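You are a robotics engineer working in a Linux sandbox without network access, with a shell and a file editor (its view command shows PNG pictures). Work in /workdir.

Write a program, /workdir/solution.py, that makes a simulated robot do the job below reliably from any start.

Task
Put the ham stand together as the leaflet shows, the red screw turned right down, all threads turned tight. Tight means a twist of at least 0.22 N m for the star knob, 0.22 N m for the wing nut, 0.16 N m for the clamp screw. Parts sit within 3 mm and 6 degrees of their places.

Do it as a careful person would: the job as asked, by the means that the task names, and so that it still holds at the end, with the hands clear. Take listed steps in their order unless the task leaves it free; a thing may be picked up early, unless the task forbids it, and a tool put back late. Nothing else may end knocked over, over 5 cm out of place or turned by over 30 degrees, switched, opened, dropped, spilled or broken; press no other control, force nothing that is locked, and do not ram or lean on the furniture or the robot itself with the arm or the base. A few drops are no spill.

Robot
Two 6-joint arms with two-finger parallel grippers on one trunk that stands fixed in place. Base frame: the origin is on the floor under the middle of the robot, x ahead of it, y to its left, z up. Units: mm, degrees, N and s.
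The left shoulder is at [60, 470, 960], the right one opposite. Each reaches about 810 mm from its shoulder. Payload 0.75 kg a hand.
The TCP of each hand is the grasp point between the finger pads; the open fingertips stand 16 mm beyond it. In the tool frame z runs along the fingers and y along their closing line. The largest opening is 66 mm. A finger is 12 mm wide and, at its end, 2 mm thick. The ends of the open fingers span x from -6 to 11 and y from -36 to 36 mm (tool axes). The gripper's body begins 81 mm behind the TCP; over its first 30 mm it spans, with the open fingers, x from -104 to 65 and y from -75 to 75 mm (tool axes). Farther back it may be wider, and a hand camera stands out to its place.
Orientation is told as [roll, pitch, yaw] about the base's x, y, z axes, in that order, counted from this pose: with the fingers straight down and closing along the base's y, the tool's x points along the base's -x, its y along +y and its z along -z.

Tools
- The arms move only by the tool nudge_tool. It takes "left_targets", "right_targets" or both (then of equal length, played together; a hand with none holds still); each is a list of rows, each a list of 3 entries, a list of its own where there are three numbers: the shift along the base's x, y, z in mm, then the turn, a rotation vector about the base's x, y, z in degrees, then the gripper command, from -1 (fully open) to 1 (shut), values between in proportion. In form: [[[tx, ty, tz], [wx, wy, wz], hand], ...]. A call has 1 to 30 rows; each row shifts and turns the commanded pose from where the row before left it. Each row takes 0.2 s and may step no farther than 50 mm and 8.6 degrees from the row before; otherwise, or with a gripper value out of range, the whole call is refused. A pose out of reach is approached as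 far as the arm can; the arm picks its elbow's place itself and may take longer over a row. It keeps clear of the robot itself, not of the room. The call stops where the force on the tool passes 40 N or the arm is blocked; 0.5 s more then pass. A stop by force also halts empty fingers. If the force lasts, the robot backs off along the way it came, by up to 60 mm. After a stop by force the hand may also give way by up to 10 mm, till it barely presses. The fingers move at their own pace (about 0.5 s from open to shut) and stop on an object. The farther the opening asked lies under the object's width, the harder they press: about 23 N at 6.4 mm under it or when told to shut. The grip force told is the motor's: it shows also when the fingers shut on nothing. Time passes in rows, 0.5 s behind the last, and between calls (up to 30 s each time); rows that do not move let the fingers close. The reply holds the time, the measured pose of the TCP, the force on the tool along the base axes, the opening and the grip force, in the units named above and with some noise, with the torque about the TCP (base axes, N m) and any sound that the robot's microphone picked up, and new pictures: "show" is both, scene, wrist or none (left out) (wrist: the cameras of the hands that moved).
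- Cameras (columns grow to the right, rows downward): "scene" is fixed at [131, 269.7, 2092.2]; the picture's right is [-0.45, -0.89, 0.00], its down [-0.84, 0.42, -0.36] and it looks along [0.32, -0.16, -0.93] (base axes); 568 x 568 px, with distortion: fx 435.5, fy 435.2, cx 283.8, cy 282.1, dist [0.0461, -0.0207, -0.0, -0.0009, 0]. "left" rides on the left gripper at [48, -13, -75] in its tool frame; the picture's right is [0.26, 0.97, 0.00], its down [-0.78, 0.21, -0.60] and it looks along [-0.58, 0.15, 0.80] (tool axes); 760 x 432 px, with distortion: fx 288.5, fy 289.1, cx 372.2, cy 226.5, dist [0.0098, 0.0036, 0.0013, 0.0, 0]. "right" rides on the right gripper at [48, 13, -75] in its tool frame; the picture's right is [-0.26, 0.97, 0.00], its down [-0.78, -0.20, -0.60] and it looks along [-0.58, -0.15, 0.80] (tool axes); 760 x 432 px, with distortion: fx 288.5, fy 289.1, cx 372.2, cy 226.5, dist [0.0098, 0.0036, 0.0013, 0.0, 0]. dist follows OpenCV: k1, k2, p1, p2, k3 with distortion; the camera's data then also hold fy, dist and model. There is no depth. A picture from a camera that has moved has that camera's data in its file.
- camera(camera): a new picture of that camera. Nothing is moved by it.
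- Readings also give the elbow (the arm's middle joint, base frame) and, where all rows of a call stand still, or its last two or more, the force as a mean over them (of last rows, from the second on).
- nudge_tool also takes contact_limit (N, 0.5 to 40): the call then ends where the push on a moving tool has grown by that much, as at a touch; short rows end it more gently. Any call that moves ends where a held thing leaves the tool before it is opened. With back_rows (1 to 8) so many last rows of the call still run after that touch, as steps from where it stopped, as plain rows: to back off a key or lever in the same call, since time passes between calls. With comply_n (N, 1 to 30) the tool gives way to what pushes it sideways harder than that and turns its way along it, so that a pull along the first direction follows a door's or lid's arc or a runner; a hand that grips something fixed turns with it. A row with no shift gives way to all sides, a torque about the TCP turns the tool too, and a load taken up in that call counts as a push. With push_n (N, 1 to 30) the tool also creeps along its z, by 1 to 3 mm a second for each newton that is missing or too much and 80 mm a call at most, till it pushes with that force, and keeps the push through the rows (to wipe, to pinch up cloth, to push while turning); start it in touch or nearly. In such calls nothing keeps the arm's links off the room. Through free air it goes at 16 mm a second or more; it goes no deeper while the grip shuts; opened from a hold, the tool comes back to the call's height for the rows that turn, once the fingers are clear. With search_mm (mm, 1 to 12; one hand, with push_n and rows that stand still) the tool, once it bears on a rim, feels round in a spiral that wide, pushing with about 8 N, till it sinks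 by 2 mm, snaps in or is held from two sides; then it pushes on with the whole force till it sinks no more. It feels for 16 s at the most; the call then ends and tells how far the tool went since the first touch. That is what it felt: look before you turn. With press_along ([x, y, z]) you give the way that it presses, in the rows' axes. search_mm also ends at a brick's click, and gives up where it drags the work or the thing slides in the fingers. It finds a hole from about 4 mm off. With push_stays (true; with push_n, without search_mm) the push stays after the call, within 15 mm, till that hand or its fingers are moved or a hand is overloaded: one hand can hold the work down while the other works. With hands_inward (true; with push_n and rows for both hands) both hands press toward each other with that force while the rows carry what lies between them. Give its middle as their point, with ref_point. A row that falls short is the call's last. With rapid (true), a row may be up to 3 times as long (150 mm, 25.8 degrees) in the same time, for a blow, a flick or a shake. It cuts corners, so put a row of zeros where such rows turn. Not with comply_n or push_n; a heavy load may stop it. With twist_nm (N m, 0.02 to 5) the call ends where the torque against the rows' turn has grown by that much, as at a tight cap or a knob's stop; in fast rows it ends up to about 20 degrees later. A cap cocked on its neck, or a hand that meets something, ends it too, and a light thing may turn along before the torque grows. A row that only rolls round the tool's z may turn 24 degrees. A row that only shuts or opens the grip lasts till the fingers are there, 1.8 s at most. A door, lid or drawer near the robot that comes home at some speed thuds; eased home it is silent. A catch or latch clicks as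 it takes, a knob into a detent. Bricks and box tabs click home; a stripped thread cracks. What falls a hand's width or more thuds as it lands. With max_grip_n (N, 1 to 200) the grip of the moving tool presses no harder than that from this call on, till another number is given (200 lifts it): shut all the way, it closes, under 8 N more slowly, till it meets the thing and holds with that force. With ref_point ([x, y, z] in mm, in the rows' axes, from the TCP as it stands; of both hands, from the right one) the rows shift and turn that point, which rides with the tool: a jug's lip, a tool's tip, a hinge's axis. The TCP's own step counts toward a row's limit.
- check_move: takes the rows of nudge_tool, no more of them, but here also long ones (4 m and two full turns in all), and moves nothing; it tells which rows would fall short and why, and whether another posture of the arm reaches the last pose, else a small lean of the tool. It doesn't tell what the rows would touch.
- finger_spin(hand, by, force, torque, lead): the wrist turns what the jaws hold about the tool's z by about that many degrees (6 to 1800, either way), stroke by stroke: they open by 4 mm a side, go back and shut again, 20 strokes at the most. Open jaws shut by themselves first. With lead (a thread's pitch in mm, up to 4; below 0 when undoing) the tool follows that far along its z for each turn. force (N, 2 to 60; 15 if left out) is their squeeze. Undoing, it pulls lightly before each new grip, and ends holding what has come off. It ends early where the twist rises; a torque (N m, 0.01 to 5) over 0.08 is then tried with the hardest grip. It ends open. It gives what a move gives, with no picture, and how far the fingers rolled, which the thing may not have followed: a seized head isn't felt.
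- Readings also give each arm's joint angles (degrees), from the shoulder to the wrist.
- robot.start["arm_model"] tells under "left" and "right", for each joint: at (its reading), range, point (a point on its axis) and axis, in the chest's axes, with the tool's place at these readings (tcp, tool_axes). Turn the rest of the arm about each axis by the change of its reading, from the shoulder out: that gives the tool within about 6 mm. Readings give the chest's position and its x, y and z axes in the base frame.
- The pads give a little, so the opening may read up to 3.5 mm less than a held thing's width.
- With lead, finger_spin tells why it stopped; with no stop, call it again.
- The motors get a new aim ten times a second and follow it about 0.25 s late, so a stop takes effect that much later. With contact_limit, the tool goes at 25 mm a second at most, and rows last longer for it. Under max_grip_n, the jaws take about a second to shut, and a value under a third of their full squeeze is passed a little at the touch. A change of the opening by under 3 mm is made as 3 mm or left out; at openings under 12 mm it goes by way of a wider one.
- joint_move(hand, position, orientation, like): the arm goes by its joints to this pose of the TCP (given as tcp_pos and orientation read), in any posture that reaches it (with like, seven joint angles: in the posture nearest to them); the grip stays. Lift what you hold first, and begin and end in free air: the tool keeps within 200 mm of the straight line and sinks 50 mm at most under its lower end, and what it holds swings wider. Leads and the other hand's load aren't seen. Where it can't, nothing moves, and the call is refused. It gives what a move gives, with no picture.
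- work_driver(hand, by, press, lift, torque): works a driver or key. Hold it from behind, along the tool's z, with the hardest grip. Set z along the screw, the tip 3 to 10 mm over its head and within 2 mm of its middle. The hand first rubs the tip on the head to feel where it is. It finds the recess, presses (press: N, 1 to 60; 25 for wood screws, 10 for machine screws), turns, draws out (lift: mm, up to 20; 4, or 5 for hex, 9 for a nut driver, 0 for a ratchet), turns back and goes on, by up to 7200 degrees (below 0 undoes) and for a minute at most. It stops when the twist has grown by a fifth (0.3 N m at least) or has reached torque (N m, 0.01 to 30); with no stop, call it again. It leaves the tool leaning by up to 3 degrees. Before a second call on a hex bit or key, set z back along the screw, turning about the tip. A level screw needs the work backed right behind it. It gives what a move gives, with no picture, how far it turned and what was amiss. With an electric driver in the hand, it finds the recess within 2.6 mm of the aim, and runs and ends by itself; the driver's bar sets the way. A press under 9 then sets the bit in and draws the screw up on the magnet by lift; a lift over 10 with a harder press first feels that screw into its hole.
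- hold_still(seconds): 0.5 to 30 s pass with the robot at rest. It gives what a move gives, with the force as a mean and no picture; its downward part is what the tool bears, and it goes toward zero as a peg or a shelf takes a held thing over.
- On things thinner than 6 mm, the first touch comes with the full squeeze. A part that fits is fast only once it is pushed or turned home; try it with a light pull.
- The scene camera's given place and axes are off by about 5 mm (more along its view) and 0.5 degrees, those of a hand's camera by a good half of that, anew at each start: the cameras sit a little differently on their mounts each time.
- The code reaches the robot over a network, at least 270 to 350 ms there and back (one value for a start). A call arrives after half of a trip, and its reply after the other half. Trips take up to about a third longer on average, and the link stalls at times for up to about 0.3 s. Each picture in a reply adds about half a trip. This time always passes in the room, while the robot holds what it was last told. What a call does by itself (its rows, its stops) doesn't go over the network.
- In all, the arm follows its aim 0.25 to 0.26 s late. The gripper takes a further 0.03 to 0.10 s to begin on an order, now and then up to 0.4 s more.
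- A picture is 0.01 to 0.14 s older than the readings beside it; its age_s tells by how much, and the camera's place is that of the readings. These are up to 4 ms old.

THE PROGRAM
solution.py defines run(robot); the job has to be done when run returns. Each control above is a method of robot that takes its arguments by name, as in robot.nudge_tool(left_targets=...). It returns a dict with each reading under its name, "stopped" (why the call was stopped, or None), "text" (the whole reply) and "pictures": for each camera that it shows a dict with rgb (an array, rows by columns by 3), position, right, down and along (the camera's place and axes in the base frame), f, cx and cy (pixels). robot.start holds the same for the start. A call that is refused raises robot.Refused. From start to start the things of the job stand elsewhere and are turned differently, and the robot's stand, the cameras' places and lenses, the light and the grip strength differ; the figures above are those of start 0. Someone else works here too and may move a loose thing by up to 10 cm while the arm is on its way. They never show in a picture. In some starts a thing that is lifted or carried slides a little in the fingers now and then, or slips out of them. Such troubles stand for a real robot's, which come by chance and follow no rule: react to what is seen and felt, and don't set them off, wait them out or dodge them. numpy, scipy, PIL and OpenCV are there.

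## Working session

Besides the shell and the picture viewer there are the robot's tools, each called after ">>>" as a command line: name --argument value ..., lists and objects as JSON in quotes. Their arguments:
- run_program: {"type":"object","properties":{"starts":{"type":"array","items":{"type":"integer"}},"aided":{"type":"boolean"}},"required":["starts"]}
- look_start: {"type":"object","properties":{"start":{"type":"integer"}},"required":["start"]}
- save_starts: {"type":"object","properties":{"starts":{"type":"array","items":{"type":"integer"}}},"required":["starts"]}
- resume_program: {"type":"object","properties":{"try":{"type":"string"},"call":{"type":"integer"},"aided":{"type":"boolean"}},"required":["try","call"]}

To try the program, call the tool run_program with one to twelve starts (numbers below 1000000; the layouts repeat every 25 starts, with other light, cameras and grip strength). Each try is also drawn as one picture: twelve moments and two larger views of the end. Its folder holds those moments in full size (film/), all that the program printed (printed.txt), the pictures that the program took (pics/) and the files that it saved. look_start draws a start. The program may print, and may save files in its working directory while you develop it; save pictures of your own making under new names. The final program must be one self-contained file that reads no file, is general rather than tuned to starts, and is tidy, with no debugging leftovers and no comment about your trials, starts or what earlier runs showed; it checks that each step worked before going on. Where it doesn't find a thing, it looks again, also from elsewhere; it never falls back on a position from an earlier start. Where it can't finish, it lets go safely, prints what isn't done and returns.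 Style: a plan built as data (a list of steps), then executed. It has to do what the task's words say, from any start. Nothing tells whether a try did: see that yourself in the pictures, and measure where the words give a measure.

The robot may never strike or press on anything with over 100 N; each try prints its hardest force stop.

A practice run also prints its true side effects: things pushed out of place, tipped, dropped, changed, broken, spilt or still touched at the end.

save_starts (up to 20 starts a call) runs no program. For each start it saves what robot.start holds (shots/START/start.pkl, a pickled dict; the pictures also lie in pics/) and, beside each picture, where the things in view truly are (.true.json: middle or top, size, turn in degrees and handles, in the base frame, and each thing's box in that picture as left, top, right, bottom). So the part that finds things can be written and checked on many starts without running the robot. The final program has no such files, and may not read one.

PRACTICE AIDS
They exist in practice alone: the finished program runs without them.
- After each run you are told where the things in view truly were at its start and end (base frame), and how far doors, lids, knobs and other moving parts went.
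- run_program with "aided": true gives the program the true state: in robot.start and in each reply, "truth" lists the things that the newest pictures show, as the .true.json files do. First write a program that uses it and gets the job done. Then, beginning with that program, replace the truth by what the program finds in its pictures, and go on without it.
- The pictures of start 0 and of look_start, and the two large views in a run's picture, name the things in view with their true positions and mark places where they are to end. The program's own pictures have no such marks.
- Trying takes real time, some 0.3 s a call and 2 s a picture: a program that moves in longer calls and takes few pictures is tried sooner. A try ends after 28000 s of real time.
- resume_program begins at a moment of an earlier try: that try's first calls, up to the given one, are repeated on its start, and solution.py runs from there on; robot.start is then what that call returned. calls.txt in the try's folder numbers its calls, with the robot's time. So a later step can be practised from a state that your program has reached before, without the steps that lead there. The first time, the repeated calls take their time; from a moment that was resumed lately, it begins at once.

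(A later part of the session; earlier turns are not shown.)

```bash
cd /workdir && cat src/80_job.py
```

```text
# ---------------------------------------------------------------------------------------------
# A part in the hand.
# ---------------------------------------------------------------------------------------------
PADS = np.array([(PAD_MIDDLE, side * 12, FINGERTIP - 7) for side in (-1, 1)])
SIGHT_AXES = turn(-28 * EY)         # in the tool's frame: across the camera's sight of the pads, between them, along it
SPIRAL = np.array([0.17 * a * np.array([np.cos(a), np.sin(a), 0]) for a in 3.3 * np.sqrt(np.arange(1, 49))])
CIRCLE = np.array([(np.cos(a), np.sin(a), 0) for a in np.radians(range(0, 360, 60))])


@dataclass
class Held:
    bench: Bench
    part: Part
    arm: Arm
    pinch: Pinch
    holds: list             # the ways in which it may be held: the tool in the part's frame
    misses: list = field(default_factory=list)      # the holds under which it has failed to go into its seat

    def __post_init__(self):
        self.hold, self.opening = self.holds[0], self.arm.opening

    @property
    def pose(self):
        return self.arm.tool @ inverse(self.hold)

    @property
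    def load(self):
        return apply(inverse(self.hold), self.part.shape.skin)

    @property
    def has_width(self):
        """Whether the fingers stand as far apart as the pinch should leave them."""
        return max(self.pinch.width - 6.5, 0.7) < self.arm.opening < self.pinch.width + 5.5

    @property
    def has_shifted(self):
        """Whether the fingers have felt a change since the last look."""
        return abs(self.arm.opening - self.opening) > 1.5

    @property
    def can_be_seated(self):
        lines = twins(self.part.kind)[:, :3, :3] @ unit(np.array(self.pinch.line, float))
        square = abs(lines @ self.hold[:3, 1]).max() > np.cos(np.radians(20 if self.part.shape.symmetry == 6 else 10))
        return square and self.has_width and len(self.misses) < 3

    def slid(self, first, second):
        """How much sliding and pivoting lies between two holds, in mm."""
        motion = inverse(first) @ second
        return norm(apply(motion, PADS.mean(0)) - PADS.mean(0)) + norm(turn_vector(motion)) / 3

    def check(self):
        """Fits the part between the fingers; a slide is believed only if the picture clearly speaks for it."""
        arm, part, kind = self.arm, self.part, self.part.kind
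        if self.has_shifted:
            arm.grip(0)
        view, tool, part.pose = arm.look(self.pinch.width), arm.tool, self.pose
        doubt, blockers = 0.3 if self.has_shifted else 1, self.bench.blockers(part.centre, part)
        self.bench.expect(kind, [view])

        def fitted(hold, spread, reaches, sharp=True):
            return refine({kind: part.shape}, tool @ inverse(hold), [view], spread, reaches, blockers, tool[:3, :3] @ SIGHT_AXES, sharp=sharp)

        def worth(option):
            fit, hold = option
            unlikely = min(0.1 * (slid > 0.1) + 0.007 * slid + 0.02 * age for age, slid in enumerate(self.slid(hold, old) for old in self.holds))
            return 0.7 * fit.share + 0.85 * fit.overlap ** 2 - doubt * unlikely - 0.08 * sum(self.slid(hold, miss) < 2.5 for miss in self.misses)

        down = unit(-tool[2, :3] * (1, 0, 1))
        slides = [self.hold @ pose(-shift) for shift in (4 * EX, -4 * EX, *np.outer((0, 5, 10, 15, 21, -8, -16), down))]
        slides += [self.hold @ about(PADS.mean(0), side * degrees * EY) for degrees in (8, 18, 32, 55) for side in (-1, 1)]
        holds = self.holds + [inverse(fitted(slide, (4, 0.5, 2, 1.5, 8, 1.5), reaches, sharp).pose) @ tool
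                              for slide in slides for reaches, sharp in (((4, 2.5, 1.5), True), ((8, 5, 3, 2), False))]
        fits = [fitted(hold, (0.7, 0.3, 0.3, 0.7, 1.2, 0.7), (1.8, 1.2, 0.9)) for hold in holds]
        judge(kind, fits, [view], blockers, part.centre)
        fit, hold = max(zip(fits, holds), key=worth)
        if arm.opening < 0.7 and (self.pinch.width > 4 or fit.score < GOOD_FIT):
            raise Lost('the part has slipped out of the fingers')
        self.holds = [hold] + [other for other in self.holds if other is not hold]
        part.pose, self.hold, self.opening = fit.pose, inverse(fit.pose) @ tool, arm.opening
        return view

    def lift(self, planner):
        """Raises the part that has just been taken: straight out of a seat, and aslant if something may hang over it."""
        arm, part = self.arm, self.part
        in_seat = norm((part.centre - planner.seat[:3, 3])[:2]) < 6
        ways = max(30, in_seat * (planner.step.entry + 15 - part.pose[2, 3])) * EZ + np.vstack([np.zeros(3), 12 * CIRCLE, 25 * CIRCLE])
        points = np.vstack([finger_skin(arm.opening), self.load])
        stages = [arm.solve(np.array([shifted(arm.tool, share * way) for way in ways])) for share in (0.3, 0.6, 1)]
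        rooms = np.array([planner.room.things.room_for(arm, joints, points) for joints in stages])
        best = np.argmax(np.minimum(rooms, 4).sum(0) - norm(ways, axis=1) / 20 - strain(stages[-1]))
        arm.slide(shifted(arm.tool, ways[0 if in_seat or rooms[:, 0].min() > -1 else best]), 8)

    def enter(self, step, seat):
        """Feels the part onto its post or into its hole; tells whether it went in."""
        arm, shape, entry = self.arm, self.part.shape, shifted(seat, step.depth * EZ)
        underside = shape.high[2] * (seat[2, 2] < 0)
        noses = apply(inverse(self.hold), [(x, 0, underside) for x in {-step.spread, step.spread}])
        over, goals = shifted(entry, 3.5 * EZ) @ self.hold, apply(entry @ self.hold, noses)
        needed = min(3.5, 0.6 * step.depth)

        def sunk():
            return np.min(goals[:, 2] - apply(arm.tool, noses)[:, 2])

        def rub(offsets):
            arm.follow([pressed + arm.fix(touch, noses, goals + offset, LEVEL) - touch for offset in offsets], free=False)

        arm.slide(over, 6)
        if arm.trim(over, noses, LEVEL, 0.45) > 5 or sunk() < -12:
            return False
        pressed = arm.solve(shifted(arm.tool, -(7 - sunk()) * EZ))
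        arm.follow(np.linspace(arm.joints, pressed, 7)[1:], free=False)
        touch = arm.joints
        for offsets in np.split(np.vstack([np.zeros((4, 3)), SPIRAL]), 13):
            if sunk() < needed:
                rub(offsets)
        if step.shallow:
            pressed = arm.solve(shifted(arm.place(pressed), -3 * EZ))
            rub([*3 * CIRCLE, *3 * CIRCLE, np.zeros(3)])
        return sunk() >= needed

    def lower(self, step, drop):
        """Wiggles the part that has just gone in down to where it is let go; tells whether it got there."""
        arm, start, top, goal, stalls = self.arm, self.arm.tool, self.pose[2, 3], drop.pose[2, 3] + drop.fall, 0
        while self.pose[2, 3] > goal + 3 and stalls < 4 and abs(arm.opening - self.opening) < 3:
            heights = np.linspace(self.pose[2, 3], max(self.pose[2, 3] - 11, goal - 2), 7)
            path = arm.solve(np.array([shifted(start, (height - top) * EZ) for height in heights]))
            arm.follow([*(arm.nudged(joints, PADS, (1.5 + stalls) * way) for joints, way in zip(path[1:], CIRCLE)), path[-1]], free=False)
            stalls = (stalls + 1) * (self.pose[2, 3] > heights[2])
        if not drop.fall and self.pose[2, 3] < goal + 5:
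            arm.slide(shifted(start, (goal - 3 - top) * EZ), 4, free=False)
        self.check()
        return self.pose[2, 3] < goal + min(5, 0.6 * step.depth)

    def insert(self, step, drop):
        """Puts the part onto its post or into its hole; tells whether it may be let go."""
        try:
            return self.enter(step, drop.pose) and self.lower(step, drop)
        except Stopped:
            self.check()
            return False

    def touch_down(self, drop):
        tool = shifted(drop.pose, drop.fall * EZ) @ self.hold
        self.arm.slide(shifted(tool, 5 * EZ), 8)
        self.arm.slide(shifted(tool, -3.5 * EZ * (drop.fall == 0)), 3, free=False)


# ---------------------------------------------------------------------------------------------
# Turning a threaded part tight.
# ---------------------------------------------------------------------------------------------
PITCH = 1.25
GRIPS = {'nut': (12, 0, 26), 'knob': (21.5, 8.5, 45), 'screw': (40.5, 7, 35)}    # the grip's height, its depth and the jaws' opening
SWING, STEP = 7.5, 3.75     # degrees a row, at speed and when feeling for the twist
TWIST_DOUBT = 0.13          # N m that the joints' friction may add to a reading


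def crossings(costs, swerves, longest):
    """The cheapest ways of growing length along a ring of rows, with these costs for a change of column: their costs and cells."""
    totals = [costs]
    for _ in range(longest):
        totals.append(costs + np.roll((totals[-1][:, None] + swerves).min(-1), 1, 0))
        cells = [np.unravel_index(totals[-1].argmin(), costs.shape)]
        for total in totals[-2::-1]:
            row, column = cells[-1]
            cells.append((row - 1, (total[row - 1] + swerves[column]).argmin()))
        yield totals[-1].min(), np.transpose(cells)


class Thread:
    """A part on its thread. A leaning hand swings round the axis in strokes: clockwise shut, and back open."""
    leans = box(range(-60, 61, 4), (0,), (0,))[:, :2]   # how the hand may tilt about the jaws' line, and how that line may slant
    steady_elbow = 42   # with the elbow stretched further, the arm wanders
    stage = 4           # the height at which it may be changed to another way of turning
    lift = 0            # how far the hand draws back between strokes
    first = 0           # where on its swing the hand begins the next stroke
    slack = 70          # how far the hand may swing before a tight part stops it
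    watch_every = 4     # strokes

    def __init__(self, bench, step):
        self.bench, self.step, self.part, self.home = bench, step, step.part, shifted(bench.seat(step), -step.travel * EZ)
        self.height, self.yaw = self.part.pose[2, 3] - self.home[2, 3], heading(self.part.pose[:3, 0])
        self.opening, self.arm, self.holds = GRIPS[step.kind][2], None, None
        self.lowest, self.at = 0, 0

    def placed(self, height, bearing=0):
        return pose(self.home[:3, 3] + height * EZ, turn(bearing * EZ))

    def level(self, height):
        """The frame of the holds while the part stands so high."""
        return self.placed(height)

    @property
    def tools(self):
        return self.level(self.height) @ self.holds

    def depths(self, rotations):
        """How far the fingertips reach past the grip."""
        return np.full(rotations.shape[:-2], GRIPS[self.part.kind][1])

    def holds_at(self, bearings, leans):
        rotations = hinge(2, bearings) @ hinge(0, leans[..., 1]) @ aim(0, leans[..., 0])
        holds = np.tile(np.eye(4), rotations.shape[:-2] + (1, 1))
        holds[..., :3, :3], holds[..., :3, 3] = rotations, GRIPS[self.part.kind][0] * EZ - PAD_MIDDLE * rotations[..., 0]
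        return backed(holds, FINGERTIP - self.depths(rotations)[..., None])

    def room(self):
        return self.bench.room(self.part)

    def crowding(self, tools):
        """The cost of what the shut fingers come close to."""
        return 0

    def span_cost(self, span):
        return 600 / span + (55 / span) ** 6 if span <= 180 else np.inf

    def options(self):
        """Ways to swing round the part till it is as low as planned: their cost, the arm and the holds."""
        room, holds = self.room(), self.holds_at(np.arange(0, 360, SWING)[:, None], self.leans)
        low, high = (self.level(height) @ holds.reshape(-1, 4, 4) for height in (self.lowest, self.height))
        changes = abs(self.leans[:, None] - self.leans)
        swerves = np.where(changes.max(-1) > 5, np.inf, changes.sum(-1) / 40)
        awkward = np.sum((self.leans / (150, 22)) ** 2, -1) + (self.leans[:, 1] / 23) ** 6
        for arm in self.bench.arms:
            risks = room.risk_along(arm, [low, high, backed(high, max(self.lift, 25))], self.opening)
            costs, some = (risks / 6) ** 2 + (np.maximum(self.steady_elbow - arm.solve(low)[:, 2], 0) / 9) ** 2, np.isfinite(risks)
            costs[some] += self.crowding(low[some])
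            for cost, (rows, columns) in crossings(costs.reshape(holds.shape[:2]) + awkward, swerves, 26):
                leans = cv2.blur(self.leans[columns], (1, 3), borderType=cv2.BORDER_REPLICATE)
                yield cost + self.span_cost(SWING * (len(rows) - 1)), arm, self.holds_at(SWING * rows, leans)

    def plan(self):
        """Chooses how to turn it: all the way down, or only part of the way if that leaves more room."""
        for self.lowest in (0, self.stage) if self.height > 1.5 * self.stage else (0,):
            cost, self.arm, self.holds = min(self.options(), key=lambda option: option[0])
            if cost < 11:
                return
        if cost == np.inf:
            raise Trouble('there is no room to turn it')

    def watch(self, view):
        """Fits how far the part has turned and sunk."""
        part, blockers = self.part, self.bench.blockers(self.part.centre, self.part)
        self.bench.expect(part.kind, [view])
        fits = [refine({part.kind: part.shape}, part.pose @ spun(EZ, yaw), [view], (0.4, 0.4, 2, 0.3, 0.3, 15), (4, 2, 1.2, 0.8), blockers)
                for yaw in np.arange(0, 360 / part.shape.symmetry, 30)]
        judge(part.kind, fits, [view], blockers)
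        fit = max(fits, key=lambda fit: fit.score + 0.03 * (fit is fits[0]))
        if fit.score < GOOD_FIT:
            raise Trouble('it is not to be seen on its thread')
        self.height, self.yaw = max((self.height + fit.pose[2, 3] - self.home[2, 3]) / 2, 0), heading(fit.pose[:3, 0])
        part.pose = self.placed(self.height, self.yaw)

    def swing_back(self, is_down):
        """Opens the hand and takes it to where the next stroke begins."""
        way = np.linspace(self.at, self.first, abs(self.first - self.at) + 1).astype(int)
        rising = [backed(self.tools[self.at], back) for back in np.arange(11, self.lift * is_down, 11)]
        self.arm.width, self.at = self.opening, self.first
        self.arm.follow(self.arm.solve(np.array([*rising, *backed(self.tools[way], self.lift)])), wait=True)

    def close_in(self):
        """Brings the open fingers round the part; tells whether they got there."""
        return self.arm.trim(self.tools[self.at], PADS, LEVEL, 1.1) < 4

    @property
    def turned(self):
        """How far the hand has swung since the stroke began."""
        return 90 + wrap(heading(self.tools[self.at, :3, 1]) - heading(self.arm.tool[:3, 1]) - 90)

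    @property
    def twist(self):
        return self.arm.torque[2]

    def path(self):
        """The postures of the next stroke, in which the hand sinks with the thread."""
        tools = self.tools[self.at:]
        return self.arm.solve(shifted(tools, -np.outer(np.minimum(np.arange(len(tools)) * SWING * PITCH / 360, self.height), EZ)))

    def rush(self, path):
        """Swings at speed; tells whether nothing hindered that."""
< truncated lines 282-342 >
...ax(25 - self.lift, 0))


class WingNut(Thread):
    """With their tips on the foot, the fingers pinch the hub and slip on against the wings when it gets hard."""
    leans = box(range(-55, 56, 5), range(-30, 31, 5), (0,))[:, :2]
    stage = 1
    steady_elbow = 52
    slack = 130
    watch_every = 1
    press = 5           # how far under the foot's top the fingertips are aimed

    @property
    def lift(self):
        return 33 + self.height

    @property
    def first(self):
        """The first hold that lies well enough between the wings."""
        leads = (heading(self.holds[:, :3, 1].T) - self.yaw) % 180
        overlaps = abs(leads - 88) - 50 + 0.45 * angle(self.holds[:, :3, 2], -EZ)
        return np.argmin(np.arange(len(leads)) + np.maximum(overlaps, 0) ** 2 / 6)

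    def level(self, height):
        return self.placed(0)

    def depths(self, rotations):
        lowest = (rotations[..., 2, :] @ box((-4.5, 6), (-10, 10), (0,)).T).min(-1)
        return (GRIPS['nut'][0] + lowest) / -rotations[..., 2, 2]

    @property
    def boss(self):
        return apply(self.bench.seat(step_for('foot')), PARTS['foot'].pieces[1])

    def room(self):
        return self.bench.room(self.part, step_for('foot').part, besides=[self.boss])

    def crowding(self, tools):
        return np.exp(3.3 - 0.8 * Relief([self.boss]).clearance(tools, finger_skin(16)))

    def watch(self, view):
        foot, due, centre = step_for('foot').part, self.bench.seat(step_for('foot')), self.part.centre
        still, moved = (refine({'foot': foot.shape}, due, [view], (spread, spread, 0.2, 0.1, 0.1, spread / 3), (6, 3, 2, 1.2),
                               self.bench.blockers(centre, foot)) for spread in (0.5, 3))
        if moved.share > still.share + 0.1 and norm(apply(moved.pose @ inverse(due), centre) - centre) > 3.5:
            raise Trouble('the stand has slid')
        super().watch(view)

    def span_cost(self, span):
        """Only a swing of about half a turn meets the wings however they stand."""
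        return max(185 - span, 0) / 4 + 30 * (span < (140 if self.lowest else 175)) if span > 110 else np.inf

    def close_in(self):
        arm, start = self.arm, shifted(self.tools[self.first], 6 * EZ)
        if self.at != self.first:
            self.swing_back(False)
        arm.slide(start, 8, free=False)
        if arm.tool[2, 3] > start[2, 3] + 7:
            return False
        arm.anchor()
        if arm.trim(start, PADS, np.diag([1, 1, 0.4]), 1.1) > 4:
            return False
        arm.follow(self.path()[:1], free=False)
        return arm.tool[2, 3] < self.tools[self.at, 2, 3] + 4

    def path(self):
        return self.arm.solve(shifted(self.tools[self.at:], -self.press * EZ))


# ---------------------------------------------------------------------------------------------
# Carrying out a step.
# ---------------------------------------------------------------------------------------------
class Job(Bench):
    held = None

    def do(self, step):
        """Works until the step is seen to be done, going on from whatever state a mishap leaves."""
        self.shunned, self.looked_after, views, knocks, tight = [], [], [], 0, False
        for _ in range(30):
            try:
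                if not views and not self.held:
                    views = self.study_seat(step)
                if step.part not in self.parts:
                    step.part = self.next_part(step)
                if not step.part.seated:
                    planner, tight = Planner(self.arms, self.room(step.part), step, self.seat(step)), False
                    self.held = self.held or self.take(step.part, planner)
                    self.deliver(planner, views)
                if step.part.seated and not self.confirm(step):
                    views = []
                elif step.part.seated:
                    if not step.twist or tight and step.part.pose[2, 3] < step.home[2, 3] + 2:
                        return
                    (WingNut if step.kind == 'nut' else Thread)(self, step).tighten()
                    tight = True
            except Trouble as trouble:
                print(f'{step.name}: {trouble}')
                knocks += isinstance(trouble, Stopped) and not trouble.is_slip
                if knocks > 2:
                    raise GiveUp('the arm keeps running into something') from trouble
                if isinstance(trouble, Lost):
                    self.give_up_on(step)
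                if isinstance(trouble, (Stopped, Lost)) and not self.held:
                    views = []
        raise GiveUp('too many tries')

    def give_up_on(self, step):
        """Deals with a part that has gone astray: it may have dropped into its seat, or lie anywhere near."""
        part, dropped, self.held = step.part, self.held, None
        if dropped and norm((part.centre - apply(self.seat(step), part.shape.middle))[:2]) < 12:
            part.seated, part.pose = True, self.seat(step)
        else:
            self.forget(part)

    def seat(self, step):
        host = step_for(step.host)
        return nearest_twin(host.kind, host.part.pose, host.seat) @ inverse(host.seat) @ step.seat if host else self.board @ step.seat

    def study_seat(self, step):
        """Two close views of the post or hole that a part goes to."""
        views = self.looks_at(apply(self.seat(step), step.depth * EZ), (110, 140, 180), 2)
        self.follow_board(step.seat[:3, 3], views)
        self.fit_seat(step, views)
        return views

    def fit_board(self, place, views, guess=np.eye(4), spread=1.5):
        reaches = (12, 8, 5) * (spread > 3) + (3, 2, 1.2, 1.2)
        return refine(STAND, guess, views, (spread, spread, 0.3, 0.05, 0.05, spread / 4), reaches, self.blockers(place))

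    def follow_board(self, place, views):
        """If close views of a place hint that the mat has slid, looks from afar, and lets the world's frame go with it."""
        near, far = self.fit_board(place, views), self.fit_board(place, views, spread=6)
        if views and (far.share > near.share + 0.08 or near.share < 0.4 or norm(apply(near.pose, place) - place) > 3):
            wide = self.looks_at(place * (0, 0.7, 0) + DECK * EZ, (240, 300), 3, views[0].arm)
            guesses = [np.eye(4), far.pose, pose(board_centre(wide + views, np.zeros(3), 60))]
            fit = max((self.fit_board(place, wide + views, guess, 9) for guess in guesses), key=lambda fit: fit.share)
            if fit.share > 0.4 and norm(apply(fit.pose, place) - place) > 2:
                for arm in self.arms:
                    rebase(arm, [view for view in views if view.arm is arm], inverse(fit.pose))

    def fit_seat(self, step, views):
        """Fits the board, and the part that has the step's hole."""
        place, host = step.seat[:3, 3], step_for(step.host)
        fit = self.fit_board(place, views)
        self.board = fit.pose if fit.share > 0.4 and norm(apply(fit.pose, place) - place) < 4 else np.eye(4)
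        if host:
            due = self.board @ host.seat
            fit = refine({host.kind: host.part.shape}, due, views, (1, 1, 0.3, 0.2, 0.2, 1), (3, 2, 1.2, 1.2), self.blockers(place, host.part))
            host.part.pose = fit.pose if fit.share > 0.4 and displacement(host.kind, due, fit.pose) < 4 else due

    def next_part(self, step):
        """The loose part of the step's kind that is in its seat already, or else the easiest to build in."""
        if self.missing(step.kind):
            self.search(step.kind)
        loose = [part for part in self.parts if part.kind == step.kind and not part.seated]
        for part in loose:
            if step.accepts(inverse(self.seat(step)) @ part.pose):
                part.seated = True
                return part
        if len(loose) > 1:
            loose.sort(key=lambda part: Planner(self.arms, self.room(part), step, self.seat(step)).pick(part.pose).cost)
        if not loose:
            raise GiveUp('the part is nowhere to be seen')
        return loose[0]

    def approach(self, part, planner):
        """Brings an open hand before a part and looks until the pick is sure."""
        views = []
        for _ in range(6):
            pick, planned = planner.pick(part.pose), part.pose
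            if pick.cost == np.inf:
                self.locate(part, self.looks_at(part.centre, (120, 160, 210), 3))
                raise Trouble('there is no way to take hold of the part')
            arm, before = pick.arm, backed(pick.tool, 40)
            views = [view for view in views if view.arm is arm]
            if not views:
                views = self.looks_at(part.centre, (120, 160, 210), 1, arm, [(before @ arm.mount)[:3, 3]])
                self.locate(part, views)
            if displacement(part.kind, planned, part.pose) < 7:
                with self.shunning(pick.tool):
                    self.go(arm, arm.solve(before), self.room(), opening=pick.opening)
                views.append(arm.look())
                self.locate(part, views)
                self.catch_up(part, views)
                motion = part.pose @ inverse(planned)
                pick.tool, pick.pose = motion @ pick.tool, motion @ pick.pose
                if displacement(part.kind, planned, part.pose) < 7 and pick_risk(planner.room, arm, pick.tool[None], pick.opening) < np.inf:
                    return pick
                self.shunned.append(pick.tool)
        raise Trouble('the views of the part do not agree')

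    @contextmanager
    def shunning(self, tool):
        """Keeps later plans away from a tool pose if there is trouble with it now."""
        try:
            yield
        except Trouble:
            self.shunned.append(tool)
            raise

    def take(self, part, planner):
        pick = self.approach(part, planner)
        arm, pinch = pick.arm, pick.grasp.pinch
        with self.shunning(pick.tool):
            try:
                for back, pace in ((14, 12), (-0.5, 5)):
                    arm.slide(backed(pick.tool, back), pace)
                    miss = arm.trim(backed(pick.tool, back), PADS, pick.tool[:3, :3] * (1, 1, 0.35 if back < 0 else 0.1), 0.6)
                if miss > 3:
                    raise Trouble('the hand is held up')
                arm.grip(0)
                as_it_lay, line = inverse(pick.pose) @ arm.tool, unit(np.array(pinch.line, float))
                squared_up = about(pinch.point, swing(as_it_lay[:3, 1], line * np.sign(line @ as_it_lay[:3, 1]))) @ as_it_lay
                holds = [shifted(hold, hold[:3, 1] * (hold[:3, 1] @ (pinch.point - hold[:3, 3]))) for hold in (squared_up, as_it_lay)]
                held = Held(self, part, arm, pinch, holds)
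                if not held.has_width:
                    raise Trouble('the fingers have missed their hold')
            except Trouble:
                self.withdraw(arm, pick.opening)
                raise
        self.held = held
        held.lift(planner)
        held.check()
        return held

    def withdraw(self, arm, opening, distance=35):
        arm.relax()
        arm.grip(opening)
        arm.anchor()
        arm.slide(backed(arm.tool, distance), 8)

    def let_go(self, placement, seated=False):
        held, self.held = self.held, None
        held.part.pose, held.part.seated = placement, seated
        self.withdraw(held.arm, held.pinch.opening)

    def deliver(self, planner, views):
        """Takes the held part to its seat, or to a place for a new hold."""
        held, step, arm = self.held, planner.step, self.held.arm
        if held.has_shifted:
            held.check()
        for _ in range(8):
            drop, planned = planner.drop(arm, held.hold, held.pinch, held.can_be_seated), held.hold
            if drop.cost == np.inf:
                raise GiveUp('there is no place to bring the part to')
            hover = shifted(drop.pose, (step.depth * drop.is_seat + HOVER) * EZ) @ held.hold
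            with self.shunning(hover):
                self.go(arm, arm.solve(hover), planner.room, held.load)
            view = held.check()
            if displacement(step.kind, inverse(planned), inverse(held.hold)) > 4:
                continue
            if not drop.is_seat:
                self.shunned.append(drop.pose @ held.hold)
                held.touch_down(drop)
                return self.let_go(drop.rest)
            self.fit_seat(step, views + [view])
            drop.pose = self.seat(step) @ inverse(planner.seat) @ drop.pose
            if held.insert(step, drop):
                return self.let_go(drop.pose if step.twist else self.seat(step), seated=True)
            held.misses.append(held.holds[0])
            arm.relax()
            arm.slide(shifted(arm.tool, max(hover[2, 3] - arm.tool[2, 3], 20) * EZ), 8)
            held.check()
        raise Trouble('the part keeps shifting in the fingers')

    def confirm(self, step):
        """Tells whether the step's part is seen in its seat, or on its thread; if not, it counts as loose again."""
        part, views, expected = step.part, [], inverse(self.seat(step)) @ step.part.pose
        spread, yaws = ((1, 1, 3, 2, 2, 20), range(0, 360 // part.shape.symmetry, 30)) if step.twist else ((1.5, 1.5, 2, 3, 3, 2), [0])
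        for enough in (GOOD_FIT + 0.1, GOOD_FIT - 0.2):
            views += self.looks_at(part.centre, (120, 150, 190), 2, unlike=[view.pose[:3, 3] for view in views])
            self.follow_board(step.seat[:3, 3], views)
            self.fit_seat(step, views)
            self.expect(part.kind, views)
            seat, blockers = self.seat(step), self.blockers(part.centre, part)
            fits = [refine({part.kind: part.shape}, seat @ expected @ spun(EZ, yaw), views, spread, (5, 3, 2, 1.2, 1.2), blockers) for yaw in yaws]
            fit = judge(part.kind, fits, views, blockers)[0]
            if fit.score > enough and step.accepts(inverse(seat) @ fit.pose):
                part.pose = fit.pose
                break
        else:
            part.seated = False
            self.locate(part, views)
        part.seated = step.accepts(inverse(seat) @ part.pose)
        if part.seated:
            part.pose = pose(seat[:3, 3] * (1, 1, 0) + part.pose[2, 3] * EZ, turn(heading(part.pose[:3, 0]) * EZ)) if step.twist else seat
        return part.seated

    def stand_down(self):
        """Puts down what is still held and takes the hands away."""
        with suppress(Trouble):
            if self.held:
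                held, room = self.held, self.room(self.held.part)
                step = next(step for step in PLAN if step.part is held.part)
                drop = Planner(self.arms, room, step, self.seat(step)).drop(held.arm, held.hold, held.pinch, False)
                self.go(held.arm, held.arm.solve(shifted(drop.pose, HOVER * EZ) @ held.hold), room, held.load)
                held.touch_down(drop)
                self.let_go(drop.rest)
        if self.held:
            self.let_go(self.held.pose)
        self.park()
```

```bash
cd /workdir && sed -n 275,345p src/80_job.py; cat src/70_bench.py
```

```text
    def path(self):
        """The postures of the next stroke, in which the hand sinks with the thread."""
        tools = self.tools[self.at:]
        return self.arm.solve(shifted(tools, -np.outer(np.minimum(np.arange(len(tools)) * SWING * PITCH / 360, self.height), EZ)))

    def rush(self, path):
        """Swings at speed; tells whether nothing hindered that."""
        try:
            self.arm.follow(path[1:], free=False, wait=True, twist_nm=1.25 * self.step.twist)
        except Stopped as stop:
            if stop.is_twist or stop.is_slip:
                return False
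            raise
        return True

    def lean_on(self, path):
        """Swings on step by step; tells the hardest twist that the part has stood."""
        arm, hardest = self.arm, 0
        steps = np.linspace(path[:-1], path[1:], round(SWING / STEP) + 1, axis=1)[:, 1:].reshape(-1, 6)
        arm.grip(0)
        opening = arm.opening
        try:
            for joints in steps[max(round(self.turned / STEP), 0):][:round(self.slack / STEP)]:
                arm.follow([joints], free=False)
                hardest = max(hardest, self.twist)
                if hardest > self.step.twist + 2 * TWIST_DOUBT or arm.opening < opening - 5:
                    break
        except Stopped as stop:
            if not stop.is_slip:
                raise
        return max(hardest, self.twist)

    def stroke(self, gently):
        """One swing; tells whether the part has stood the whole twist."""
        path, self.arm.width = self.path(), 0
        if not gently and self.rush(path) and self.twist < self.step.twist + TWIST_DOUBT:
            return False
        return self.lean_on(path) > self.step.twist + TWIST_DOUBT

    def work(self):
        """Strokes as far down as planned; tells whether the part has stood the twist twice running."""
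        stood = 0
        for count in range(1, int(2.5 * 360 * (self.height + 3) / PITCH / SWING / len(self.holds)) + 6):
            is_in = self.close_in()
            if is_in:
                stood, turned = (stood + 1) * (self.stroke(stood > 0) and self.height < 2.5), self.turned
                self.yaw, self.height = self.yaw - turned, max(self.height - PITCH * turned / 360, 0)
                self.part.pose = self.placed(self.height, self.yaw)
                self.at = int(np.clip(self.at + round(turned / SWING), 0, len(self.holds) - 1))
            self.swing_back(True)
            if stood == 2 or self.height < self.lowest:
                return stood == 2
            if count % self.watch_every == 0 or stood or not is_in:
                self.watch(self.arm.look())
        raise Trouble('it does not come tight')

    def tighten(self):
        tight = False
        while not tight:
            self.plan()
            self.at = self.first
            start = backed(self.tools[self.at], self.lift)
            self.bench.go(self.arm, self.arm.solve(backed(start, max(25 - self.lift, 0))), self.bench.room(), opening=self.opening)
            try:
                self.arm.slide(start, 8)
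                tight = self.work()
            finally:
                self.bench.withdraw(self.arm, self.opening, max(25 - self.lift, 0))


class WingNut(Thread):


# ---------------------------------------------------------------------------------------------
# What is known of the workplace, and the looks that find it out.
# ---------------------------------------------------------------------------------------------
KIT = {'foot': 1, 'nut': 2, 'cradle': 1, 'dish': 1, 'pin': 2, 'ring': 2, 'column': 2, 'yoke': 1, 'sleeve': 2, 'bar': 1,
       'knob': 2, 'screw': 1}
STAND = {'board': BOARD, 'post': POSTS}
UNSURVEYED = ([box((-130, 232), (200, 600), (0, 100)), box((-130, 232), (-660, -50), (0, 85)),
               plate([(125, 0), (390, 0), (300, 270)], 290) - 160 * EY]
              + [lathe([(14, 0), (14, ROD_TOP + 10)], (x, ROD_Y)) for x in (-ROD_X, ROD_X)])
# The left arm's survey: the spot looked at, the bearing from the arm's own and the tilt; the right one's is mirrored.
SURVEY = [(120, 560, 0, 10), (-40, 520, 35, -10), (-20, 380, -30, -10), (130, 400, 20, 20), (110, 250, -35, 25),
          (-30, 250, 25, 0), (40, 150, 10, 25), (0, 60, -15, 20), (30, -20, 15, 40), (-20, 130, -40, 30),
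          (60, 330, -60, 15), (60, 450, 55, 25)]
GOOD_FIT, SURE_FIT = 0.5, 0.75
USUAL_SIDE = {kind: -400 if kind in ('foot', 'nut', 'cradle', 'dish', 'pin', 'screw') else 400 for kind in KIT}


@dataclass(eq=False)
class Part:
    kind: str
    pose: np.ndarray
    seated: bool = False

    @property
    def shape(self):
        return PARTS[self.kind]

    @property
    def centre(self):
        return apply(self.pose, self.shape.middle)

    def is_inside(self, other):
        inside = other.shape.distance(apply(inverse(other.pose) @ self.pose, self.shape.core)) < 0
        return inside.mean() > 0.3 and not any(other.shape.hollow)


def board_centre(views, around, reach):
    """Where the views together show most of a board's top."""
    grid = np.moveaxis(np.mgrid[-reach - 80:reach + 80:3, -reach - 210:reach + 210:3, DECK:DECK + 1][..., 0], 0, -1) + around
    evidence = sum(view.shows(grid) * (view.chance('board', view.project(grid)) - 0.4) for view in views)
    score = cv2.blur(evidence, (133, 50), borderType=cv2.BORDER_CONSTANT)
    if score.max() < 0.15:
        raise Trouble('the board is not in sight')
    return grid[np.unravel_index(score.argmax(), score.shape)] - DECK * EZ


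def settled(kind, placement):
    """A part's pose without the slight tilt that a fit gives to what in truth lies flat."""
    shape, up = PARTS[kind], placement[2, :3]
    lies = [EZ, -EZ] + ([EY, -EY] if shape.symmetry else [unit(up * (1, 1, 0) + 1e-9)])
    nearest = min(lies, key=lambda lie: angle(lie, up))
    if np.radians(angle(nearest, up)) * shape.radius > 0.9:
        return placement
    return about(apply(placement, shape.middle), swing(placement[:3, :3] @ nearest, EZ)) @ placement


class Bench:
    def __init__(self, robot):
        self.arms = [Arm(robot, side) for side in SHOULDERS]
        self.parts, self.board, self.scenery, self.busy = [], np.eye(4), UNSURVEYED, None
        self.shunned, self.looked_after, self.last_seen = [], [], {}

    def room(self, *without, besides=()):
        parts = [apply(part.pose, piece) for part in self.parts if part not in without for piece in part.shape.pieces]
        return Room([*self.scenery, *besides, *parts, *(apply(self.board, piece) for piece in POSTS.pieces)], self.shunned)

    def blockers(self, near, without=None):
        """What may hide something at this point."""
        return ([(part.shape, part.pose) for part in self.parts if part is not without and norm(part.centre - near) < 220]
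                + [(FURNITURE, np.eye(4))] + [(shape, self.board) for shape in STAND.values() if without is not None])

    def expect(self, kind, views):
        """Has the views take for this kind whatever is like it and is not known to be something else."""
        known = [(part.shape, part.pose) for part in self.parts] + [(POSTS, self.board)]
        for view in views:
            view.expect(kind, known)

    def go(self, arm, goal, room, load=np.zeros((0, 3)), opening=None):
        """Takes an arm to a posture, the other one having made way; empty fingers narrow before that, or widen after it."""
        if self.busy not in (None, arm):
            self.park()
        self.busy, opening = arm, arm.width if opening is None else opening
        if opening < arm.width:
            arm.grip(opening)
        arm.travel(route(arm, room.whole, goal, np.vstack([finger_skin(arm.opening), load])))
        if opening > arm.width:
            arm.grip(opening)

    def park(self):
        """Takes the arm that is at work out of the way, by a tighter way than usual if it seems to be boxed in."""
        if self.busy:
            arm, relief = self.busy, self.room().whole
            try:
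                stops = route(arm, relief, arm.parked, finger_skin(arm.opening))
            except NoWay:
                stops = route(arm, relief, arm.parked, finger_skin(arm.opening), leniency=6)
            arm.travel(stops)
            self.busy = None

    def find_board(self):
        """Lifts both hands well over the counter and looks for the board from there."""
        views = []
        for arm in self.arms:
            arm.travel([np.clip(arm.solve(shifted(arm.tool, 50 * EZ)), JOINT_LOW, JOINT_HIGH), arm.parked])
        for arm in self.arms:
            for bearing in (10, 35, 60):
                arm.travel([backward(pose([290, 0, 235], aim(0, 15))) - arm.hand * bearing * np.eye(6)[0]])
                views.append(arm.look())
            arm.travel([arm.parked])
        centre = board_centre(views, np.array([480, 80, COUNTER]), 300)
        for arm in self.arms:
            rebase(arm, [], pose(-centre))

    def sweep(self, arm):
        """Views of all that lies on an arm's side of the counter."""
        room, views = self.room(), []
        for x, y, bearing, tilt in SURVEY:
            target = np.array([x, arm.hand * y, 0.0])
            for more in range(0, 60, 5):
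                rotation = aim(heading(target - arm.base[:3, 3]) + arm.hand * bearing, tilt + more)
                sight = rotation @ arm.mount[:3, :3] @ unit(np.array([0, -0.42, 1]))
                eye = target + sight / sight[2] * ((275 if y > 330 else 330) - 1.5 * more)
                joints = arm.solve(pose(eye - rotation @ arm.mount[:3, 3], rotation))
                if leeway(joints) > 0 and room.whole.room_for(arm, joints[None], finger_skin(WIDEST))[0] > 13:
                    with suppress(NoWay):
                        self.go(arm, joints, room, opening=WIDEST)
                        views.append(arm.look())
                    break
        return views

    def survey(self):
        """Calibrates both arms on the board and finds the leaflet and the parts."""
        self.find_board()
        views = []
        for arm in self.arms:
            own = self.sweep(arm)
            level(arm, own, calibrate(arm, own))
            fit = refine(STAND, pose(board_centre(own, np.zeros(3), 60)), own, (9, 9, 0.3, 0.03, 0.03, 2), (10, 6, 3, 2, 1.2, 1.2))
            if fit.share < 0.4:
                raise Trouble('the board is not where it seemed to be')
            rebase(arm, own, inverse(fit.pose))
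            views += own
        self.scenery = [apply(find_leaflet(views), LEAFLET_STAND)]
        self.spot(KIT, views)
        for kind in filter(self.missing, KIT):
            self.search(kind, views)

    def missing(self, kind):
        return KIT[kind] - sum(part.kind == kind for part in self.parts)

    def spot(self, kinds, views):
        """Adds the missing parts of these kinds that the views show, and looks more closely where they leave doubt."""
        found, barred = hulls(views), Relief(self.scenery + CLUTTER)
        for closely, kind in itertools.product((False, True), sorted(kinds, key=lambda kind: -PARTS[kind].radius)):
            shape, (points, votes) = PARTS[kind], found[kind]
            votes = votes * (points[:, 2] > barred.height(points))
            for _ in range(4):
                for part in self.parts:
                    votes = votes * (part.kind != kind or shape.distance(apply(inverse(part.pose), points)) > 9)
                if not self.missing(kind) or votes.sum() < 2:
                    break
                centre = likeliest(shape, points, votes)
                close = self.looks_at(centre, (170, 220), 3) if closely else []
                self.expect(kind, close * (len(kinds) == 1))
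                fit = identify(kind, centre, views + close, self.blockers(centre, kind))
                part = Part(kind, settled(kind, fit.pose))
                is_new = not any(part.is_inside(other) for other in self.parts)
                is_borne = self.room().whole.clearance(part.pose[None], shape.skin)[0] < 10 and part.centre[2] > barred.height(part.centre)
                if fit.score > (0.45 if closely else 0.53) and is_new and is_borne:
                    self.parts.append(part)
                else:
                    votes = votes * (norm(points - centre, axis=1) > 1.3 * shape.radius)

    def look_at(self, arm, target, distances, unlike, room):
        """A view of a point, from well aside of some other places; None if the arm has no such outlook."""
        joints, cameras, space = lookouts(arm, room.whole, target, distances)
        sights = target - cameras[:, :3, 3]
        apart = np.min([angle(sights, target - eye) for eye in unlike] + [np.full(len(joints), 50)], axis=0)
        way = norm((joints - arm.joints) * (1, 1, 1, 0.5, 0.5, 0.5), axis=1)
        for k in np.argsort(way / 8 - apart + norm(sights, axis=1) / 6 - space + 5 * strain(joints))[:3]:
            with suppress(NoWay):
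                self.go(arm, joints[k], room, opening=WIDEST)
                return arm.look()

    def looks_at(self, target, distances, count, arm=None, unlike=()):
        arm = arm or min(self.arms, key=lambda arm: norm(arm.base[:3, 3] - target))
        room, views = self.room(), []
        for _ in range(count):
            view = self.look_at(arm, target, distances, [*unlike, *(view.pose[:3, 3] for view in views)], room)
            views += [view] if view else []
        return views

    def locate(self, part, views):
        """Fits a loose part anew about where it is thought to be, whichever way up it lies there."""
        if not views:
            raise Lost('there is no place to look at the part from')
        kind, blockers = part.kind, self.blockers(part.centre, part)
        self.expect(kind, views)
        guesses = [part.pose] + [part.pose @ about(part.shape.middle, 180 * EX)] * (kind == 'column')
        fits = [refine({kind: part.shape}, guess, views, (5, 5, 3, 8, 8, 12), (6, 3, 2, 1.2, 1.2), blockers, grounded=True)
                for guess in guesses]
        fit = judge(kind, fits, views, blockers)[0]
        if fit.score < SURE_FIT:
            other = identify(kind, apply(fit.pose, part.shape.bulk), views, blockers)
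            fit = other if other.score > fit.score + 0.03 else fit
        if fit.score < GOOD_FIT or presence(kind, fit.pose, views[-1], blockers) < 0.4:
            raise Lost('the part is not where it was')
        part.pose = settled(kind, nearest_twin(kind, fit.pose, part.pose))

    def forget(self, part):
        self.parts.remove(part)
        self.last_seen[part.kind] = part.centre

    def catch_up(self, part, views):
        """Looks after the loose neighbours of a part that the views miss in their places."""
        for other in self.parts:
            if other not in (part, *self.looked_after) and not other.seated and norm(other.centre - part.centre) < 200:
                self.expect(other.kind, views)
                shares = [presence(other.kind, other.pose, view, self.blockers(other.centre, other)) for view in views]
                if min(shares) < 0.1 and not any(0.4 < share < 1 for share in shares):
                    self.looked_after.append(other)
                    try:
                        self.locate(other, self.looks_at(other.centre, (150, 210), 2))
                    except Lost:
                        self.forget(other)
                        self.search(other.kind)
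                    raise Trouble(f'a {other.kind} beside it seems to have been moved')

    def search(self, kind, views=()):
        """Looks for missing parts of a kind, each time where they are likeliest to have escaped the views so far."""
        relief, cells = self.room().whole, np.mgrid[-122:200:32, -640:641:32, :1].reshape(3, -1).T.astype(float)
        cells[:, 2] = ground().height(cells) + 6
        cells = cells[relief.height(cells) < cells[:, 2] + 25]
        away = norm(cells[:, None] - cells, axis=-1)
        if kind in self.last_seen:
            odds = (1 + np.sum((cells - self.last_seen.pop(kind))[:, :2] ** 2, 1) / 110 ** 2) ** -1.5
        else:
            odds = 1.0 + 4 * (cells[:, 1] * USUAL_SIDE[kind] > 0)
        fresh, views = views, []
        for _ in range(25):
            for view in fresh:
                eye = view.pose[:3, 3]
                in_sight = view.shows(cells) & relief.lets_see(eye, cells)
                odds *= 1 - 0.55 * in_sight * np.minimum(230 / norm(cells - eye, axis=1), 1) ** 2
            best = np.argmax(np.exp(-(away / 60) ** 2) @ odds ** 2)
            odds[away[best] < 50] *= 0.6
            fresh = self.looks_at(cells[best], (190, 240, 290), 2, unlike=[view.pose[:3, 3] for view in views])
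            views = views[-2:] + fresh
            self.expect(kind, views)
            self.spot([kind], views)
            if not self.missing(kind):
                return
```

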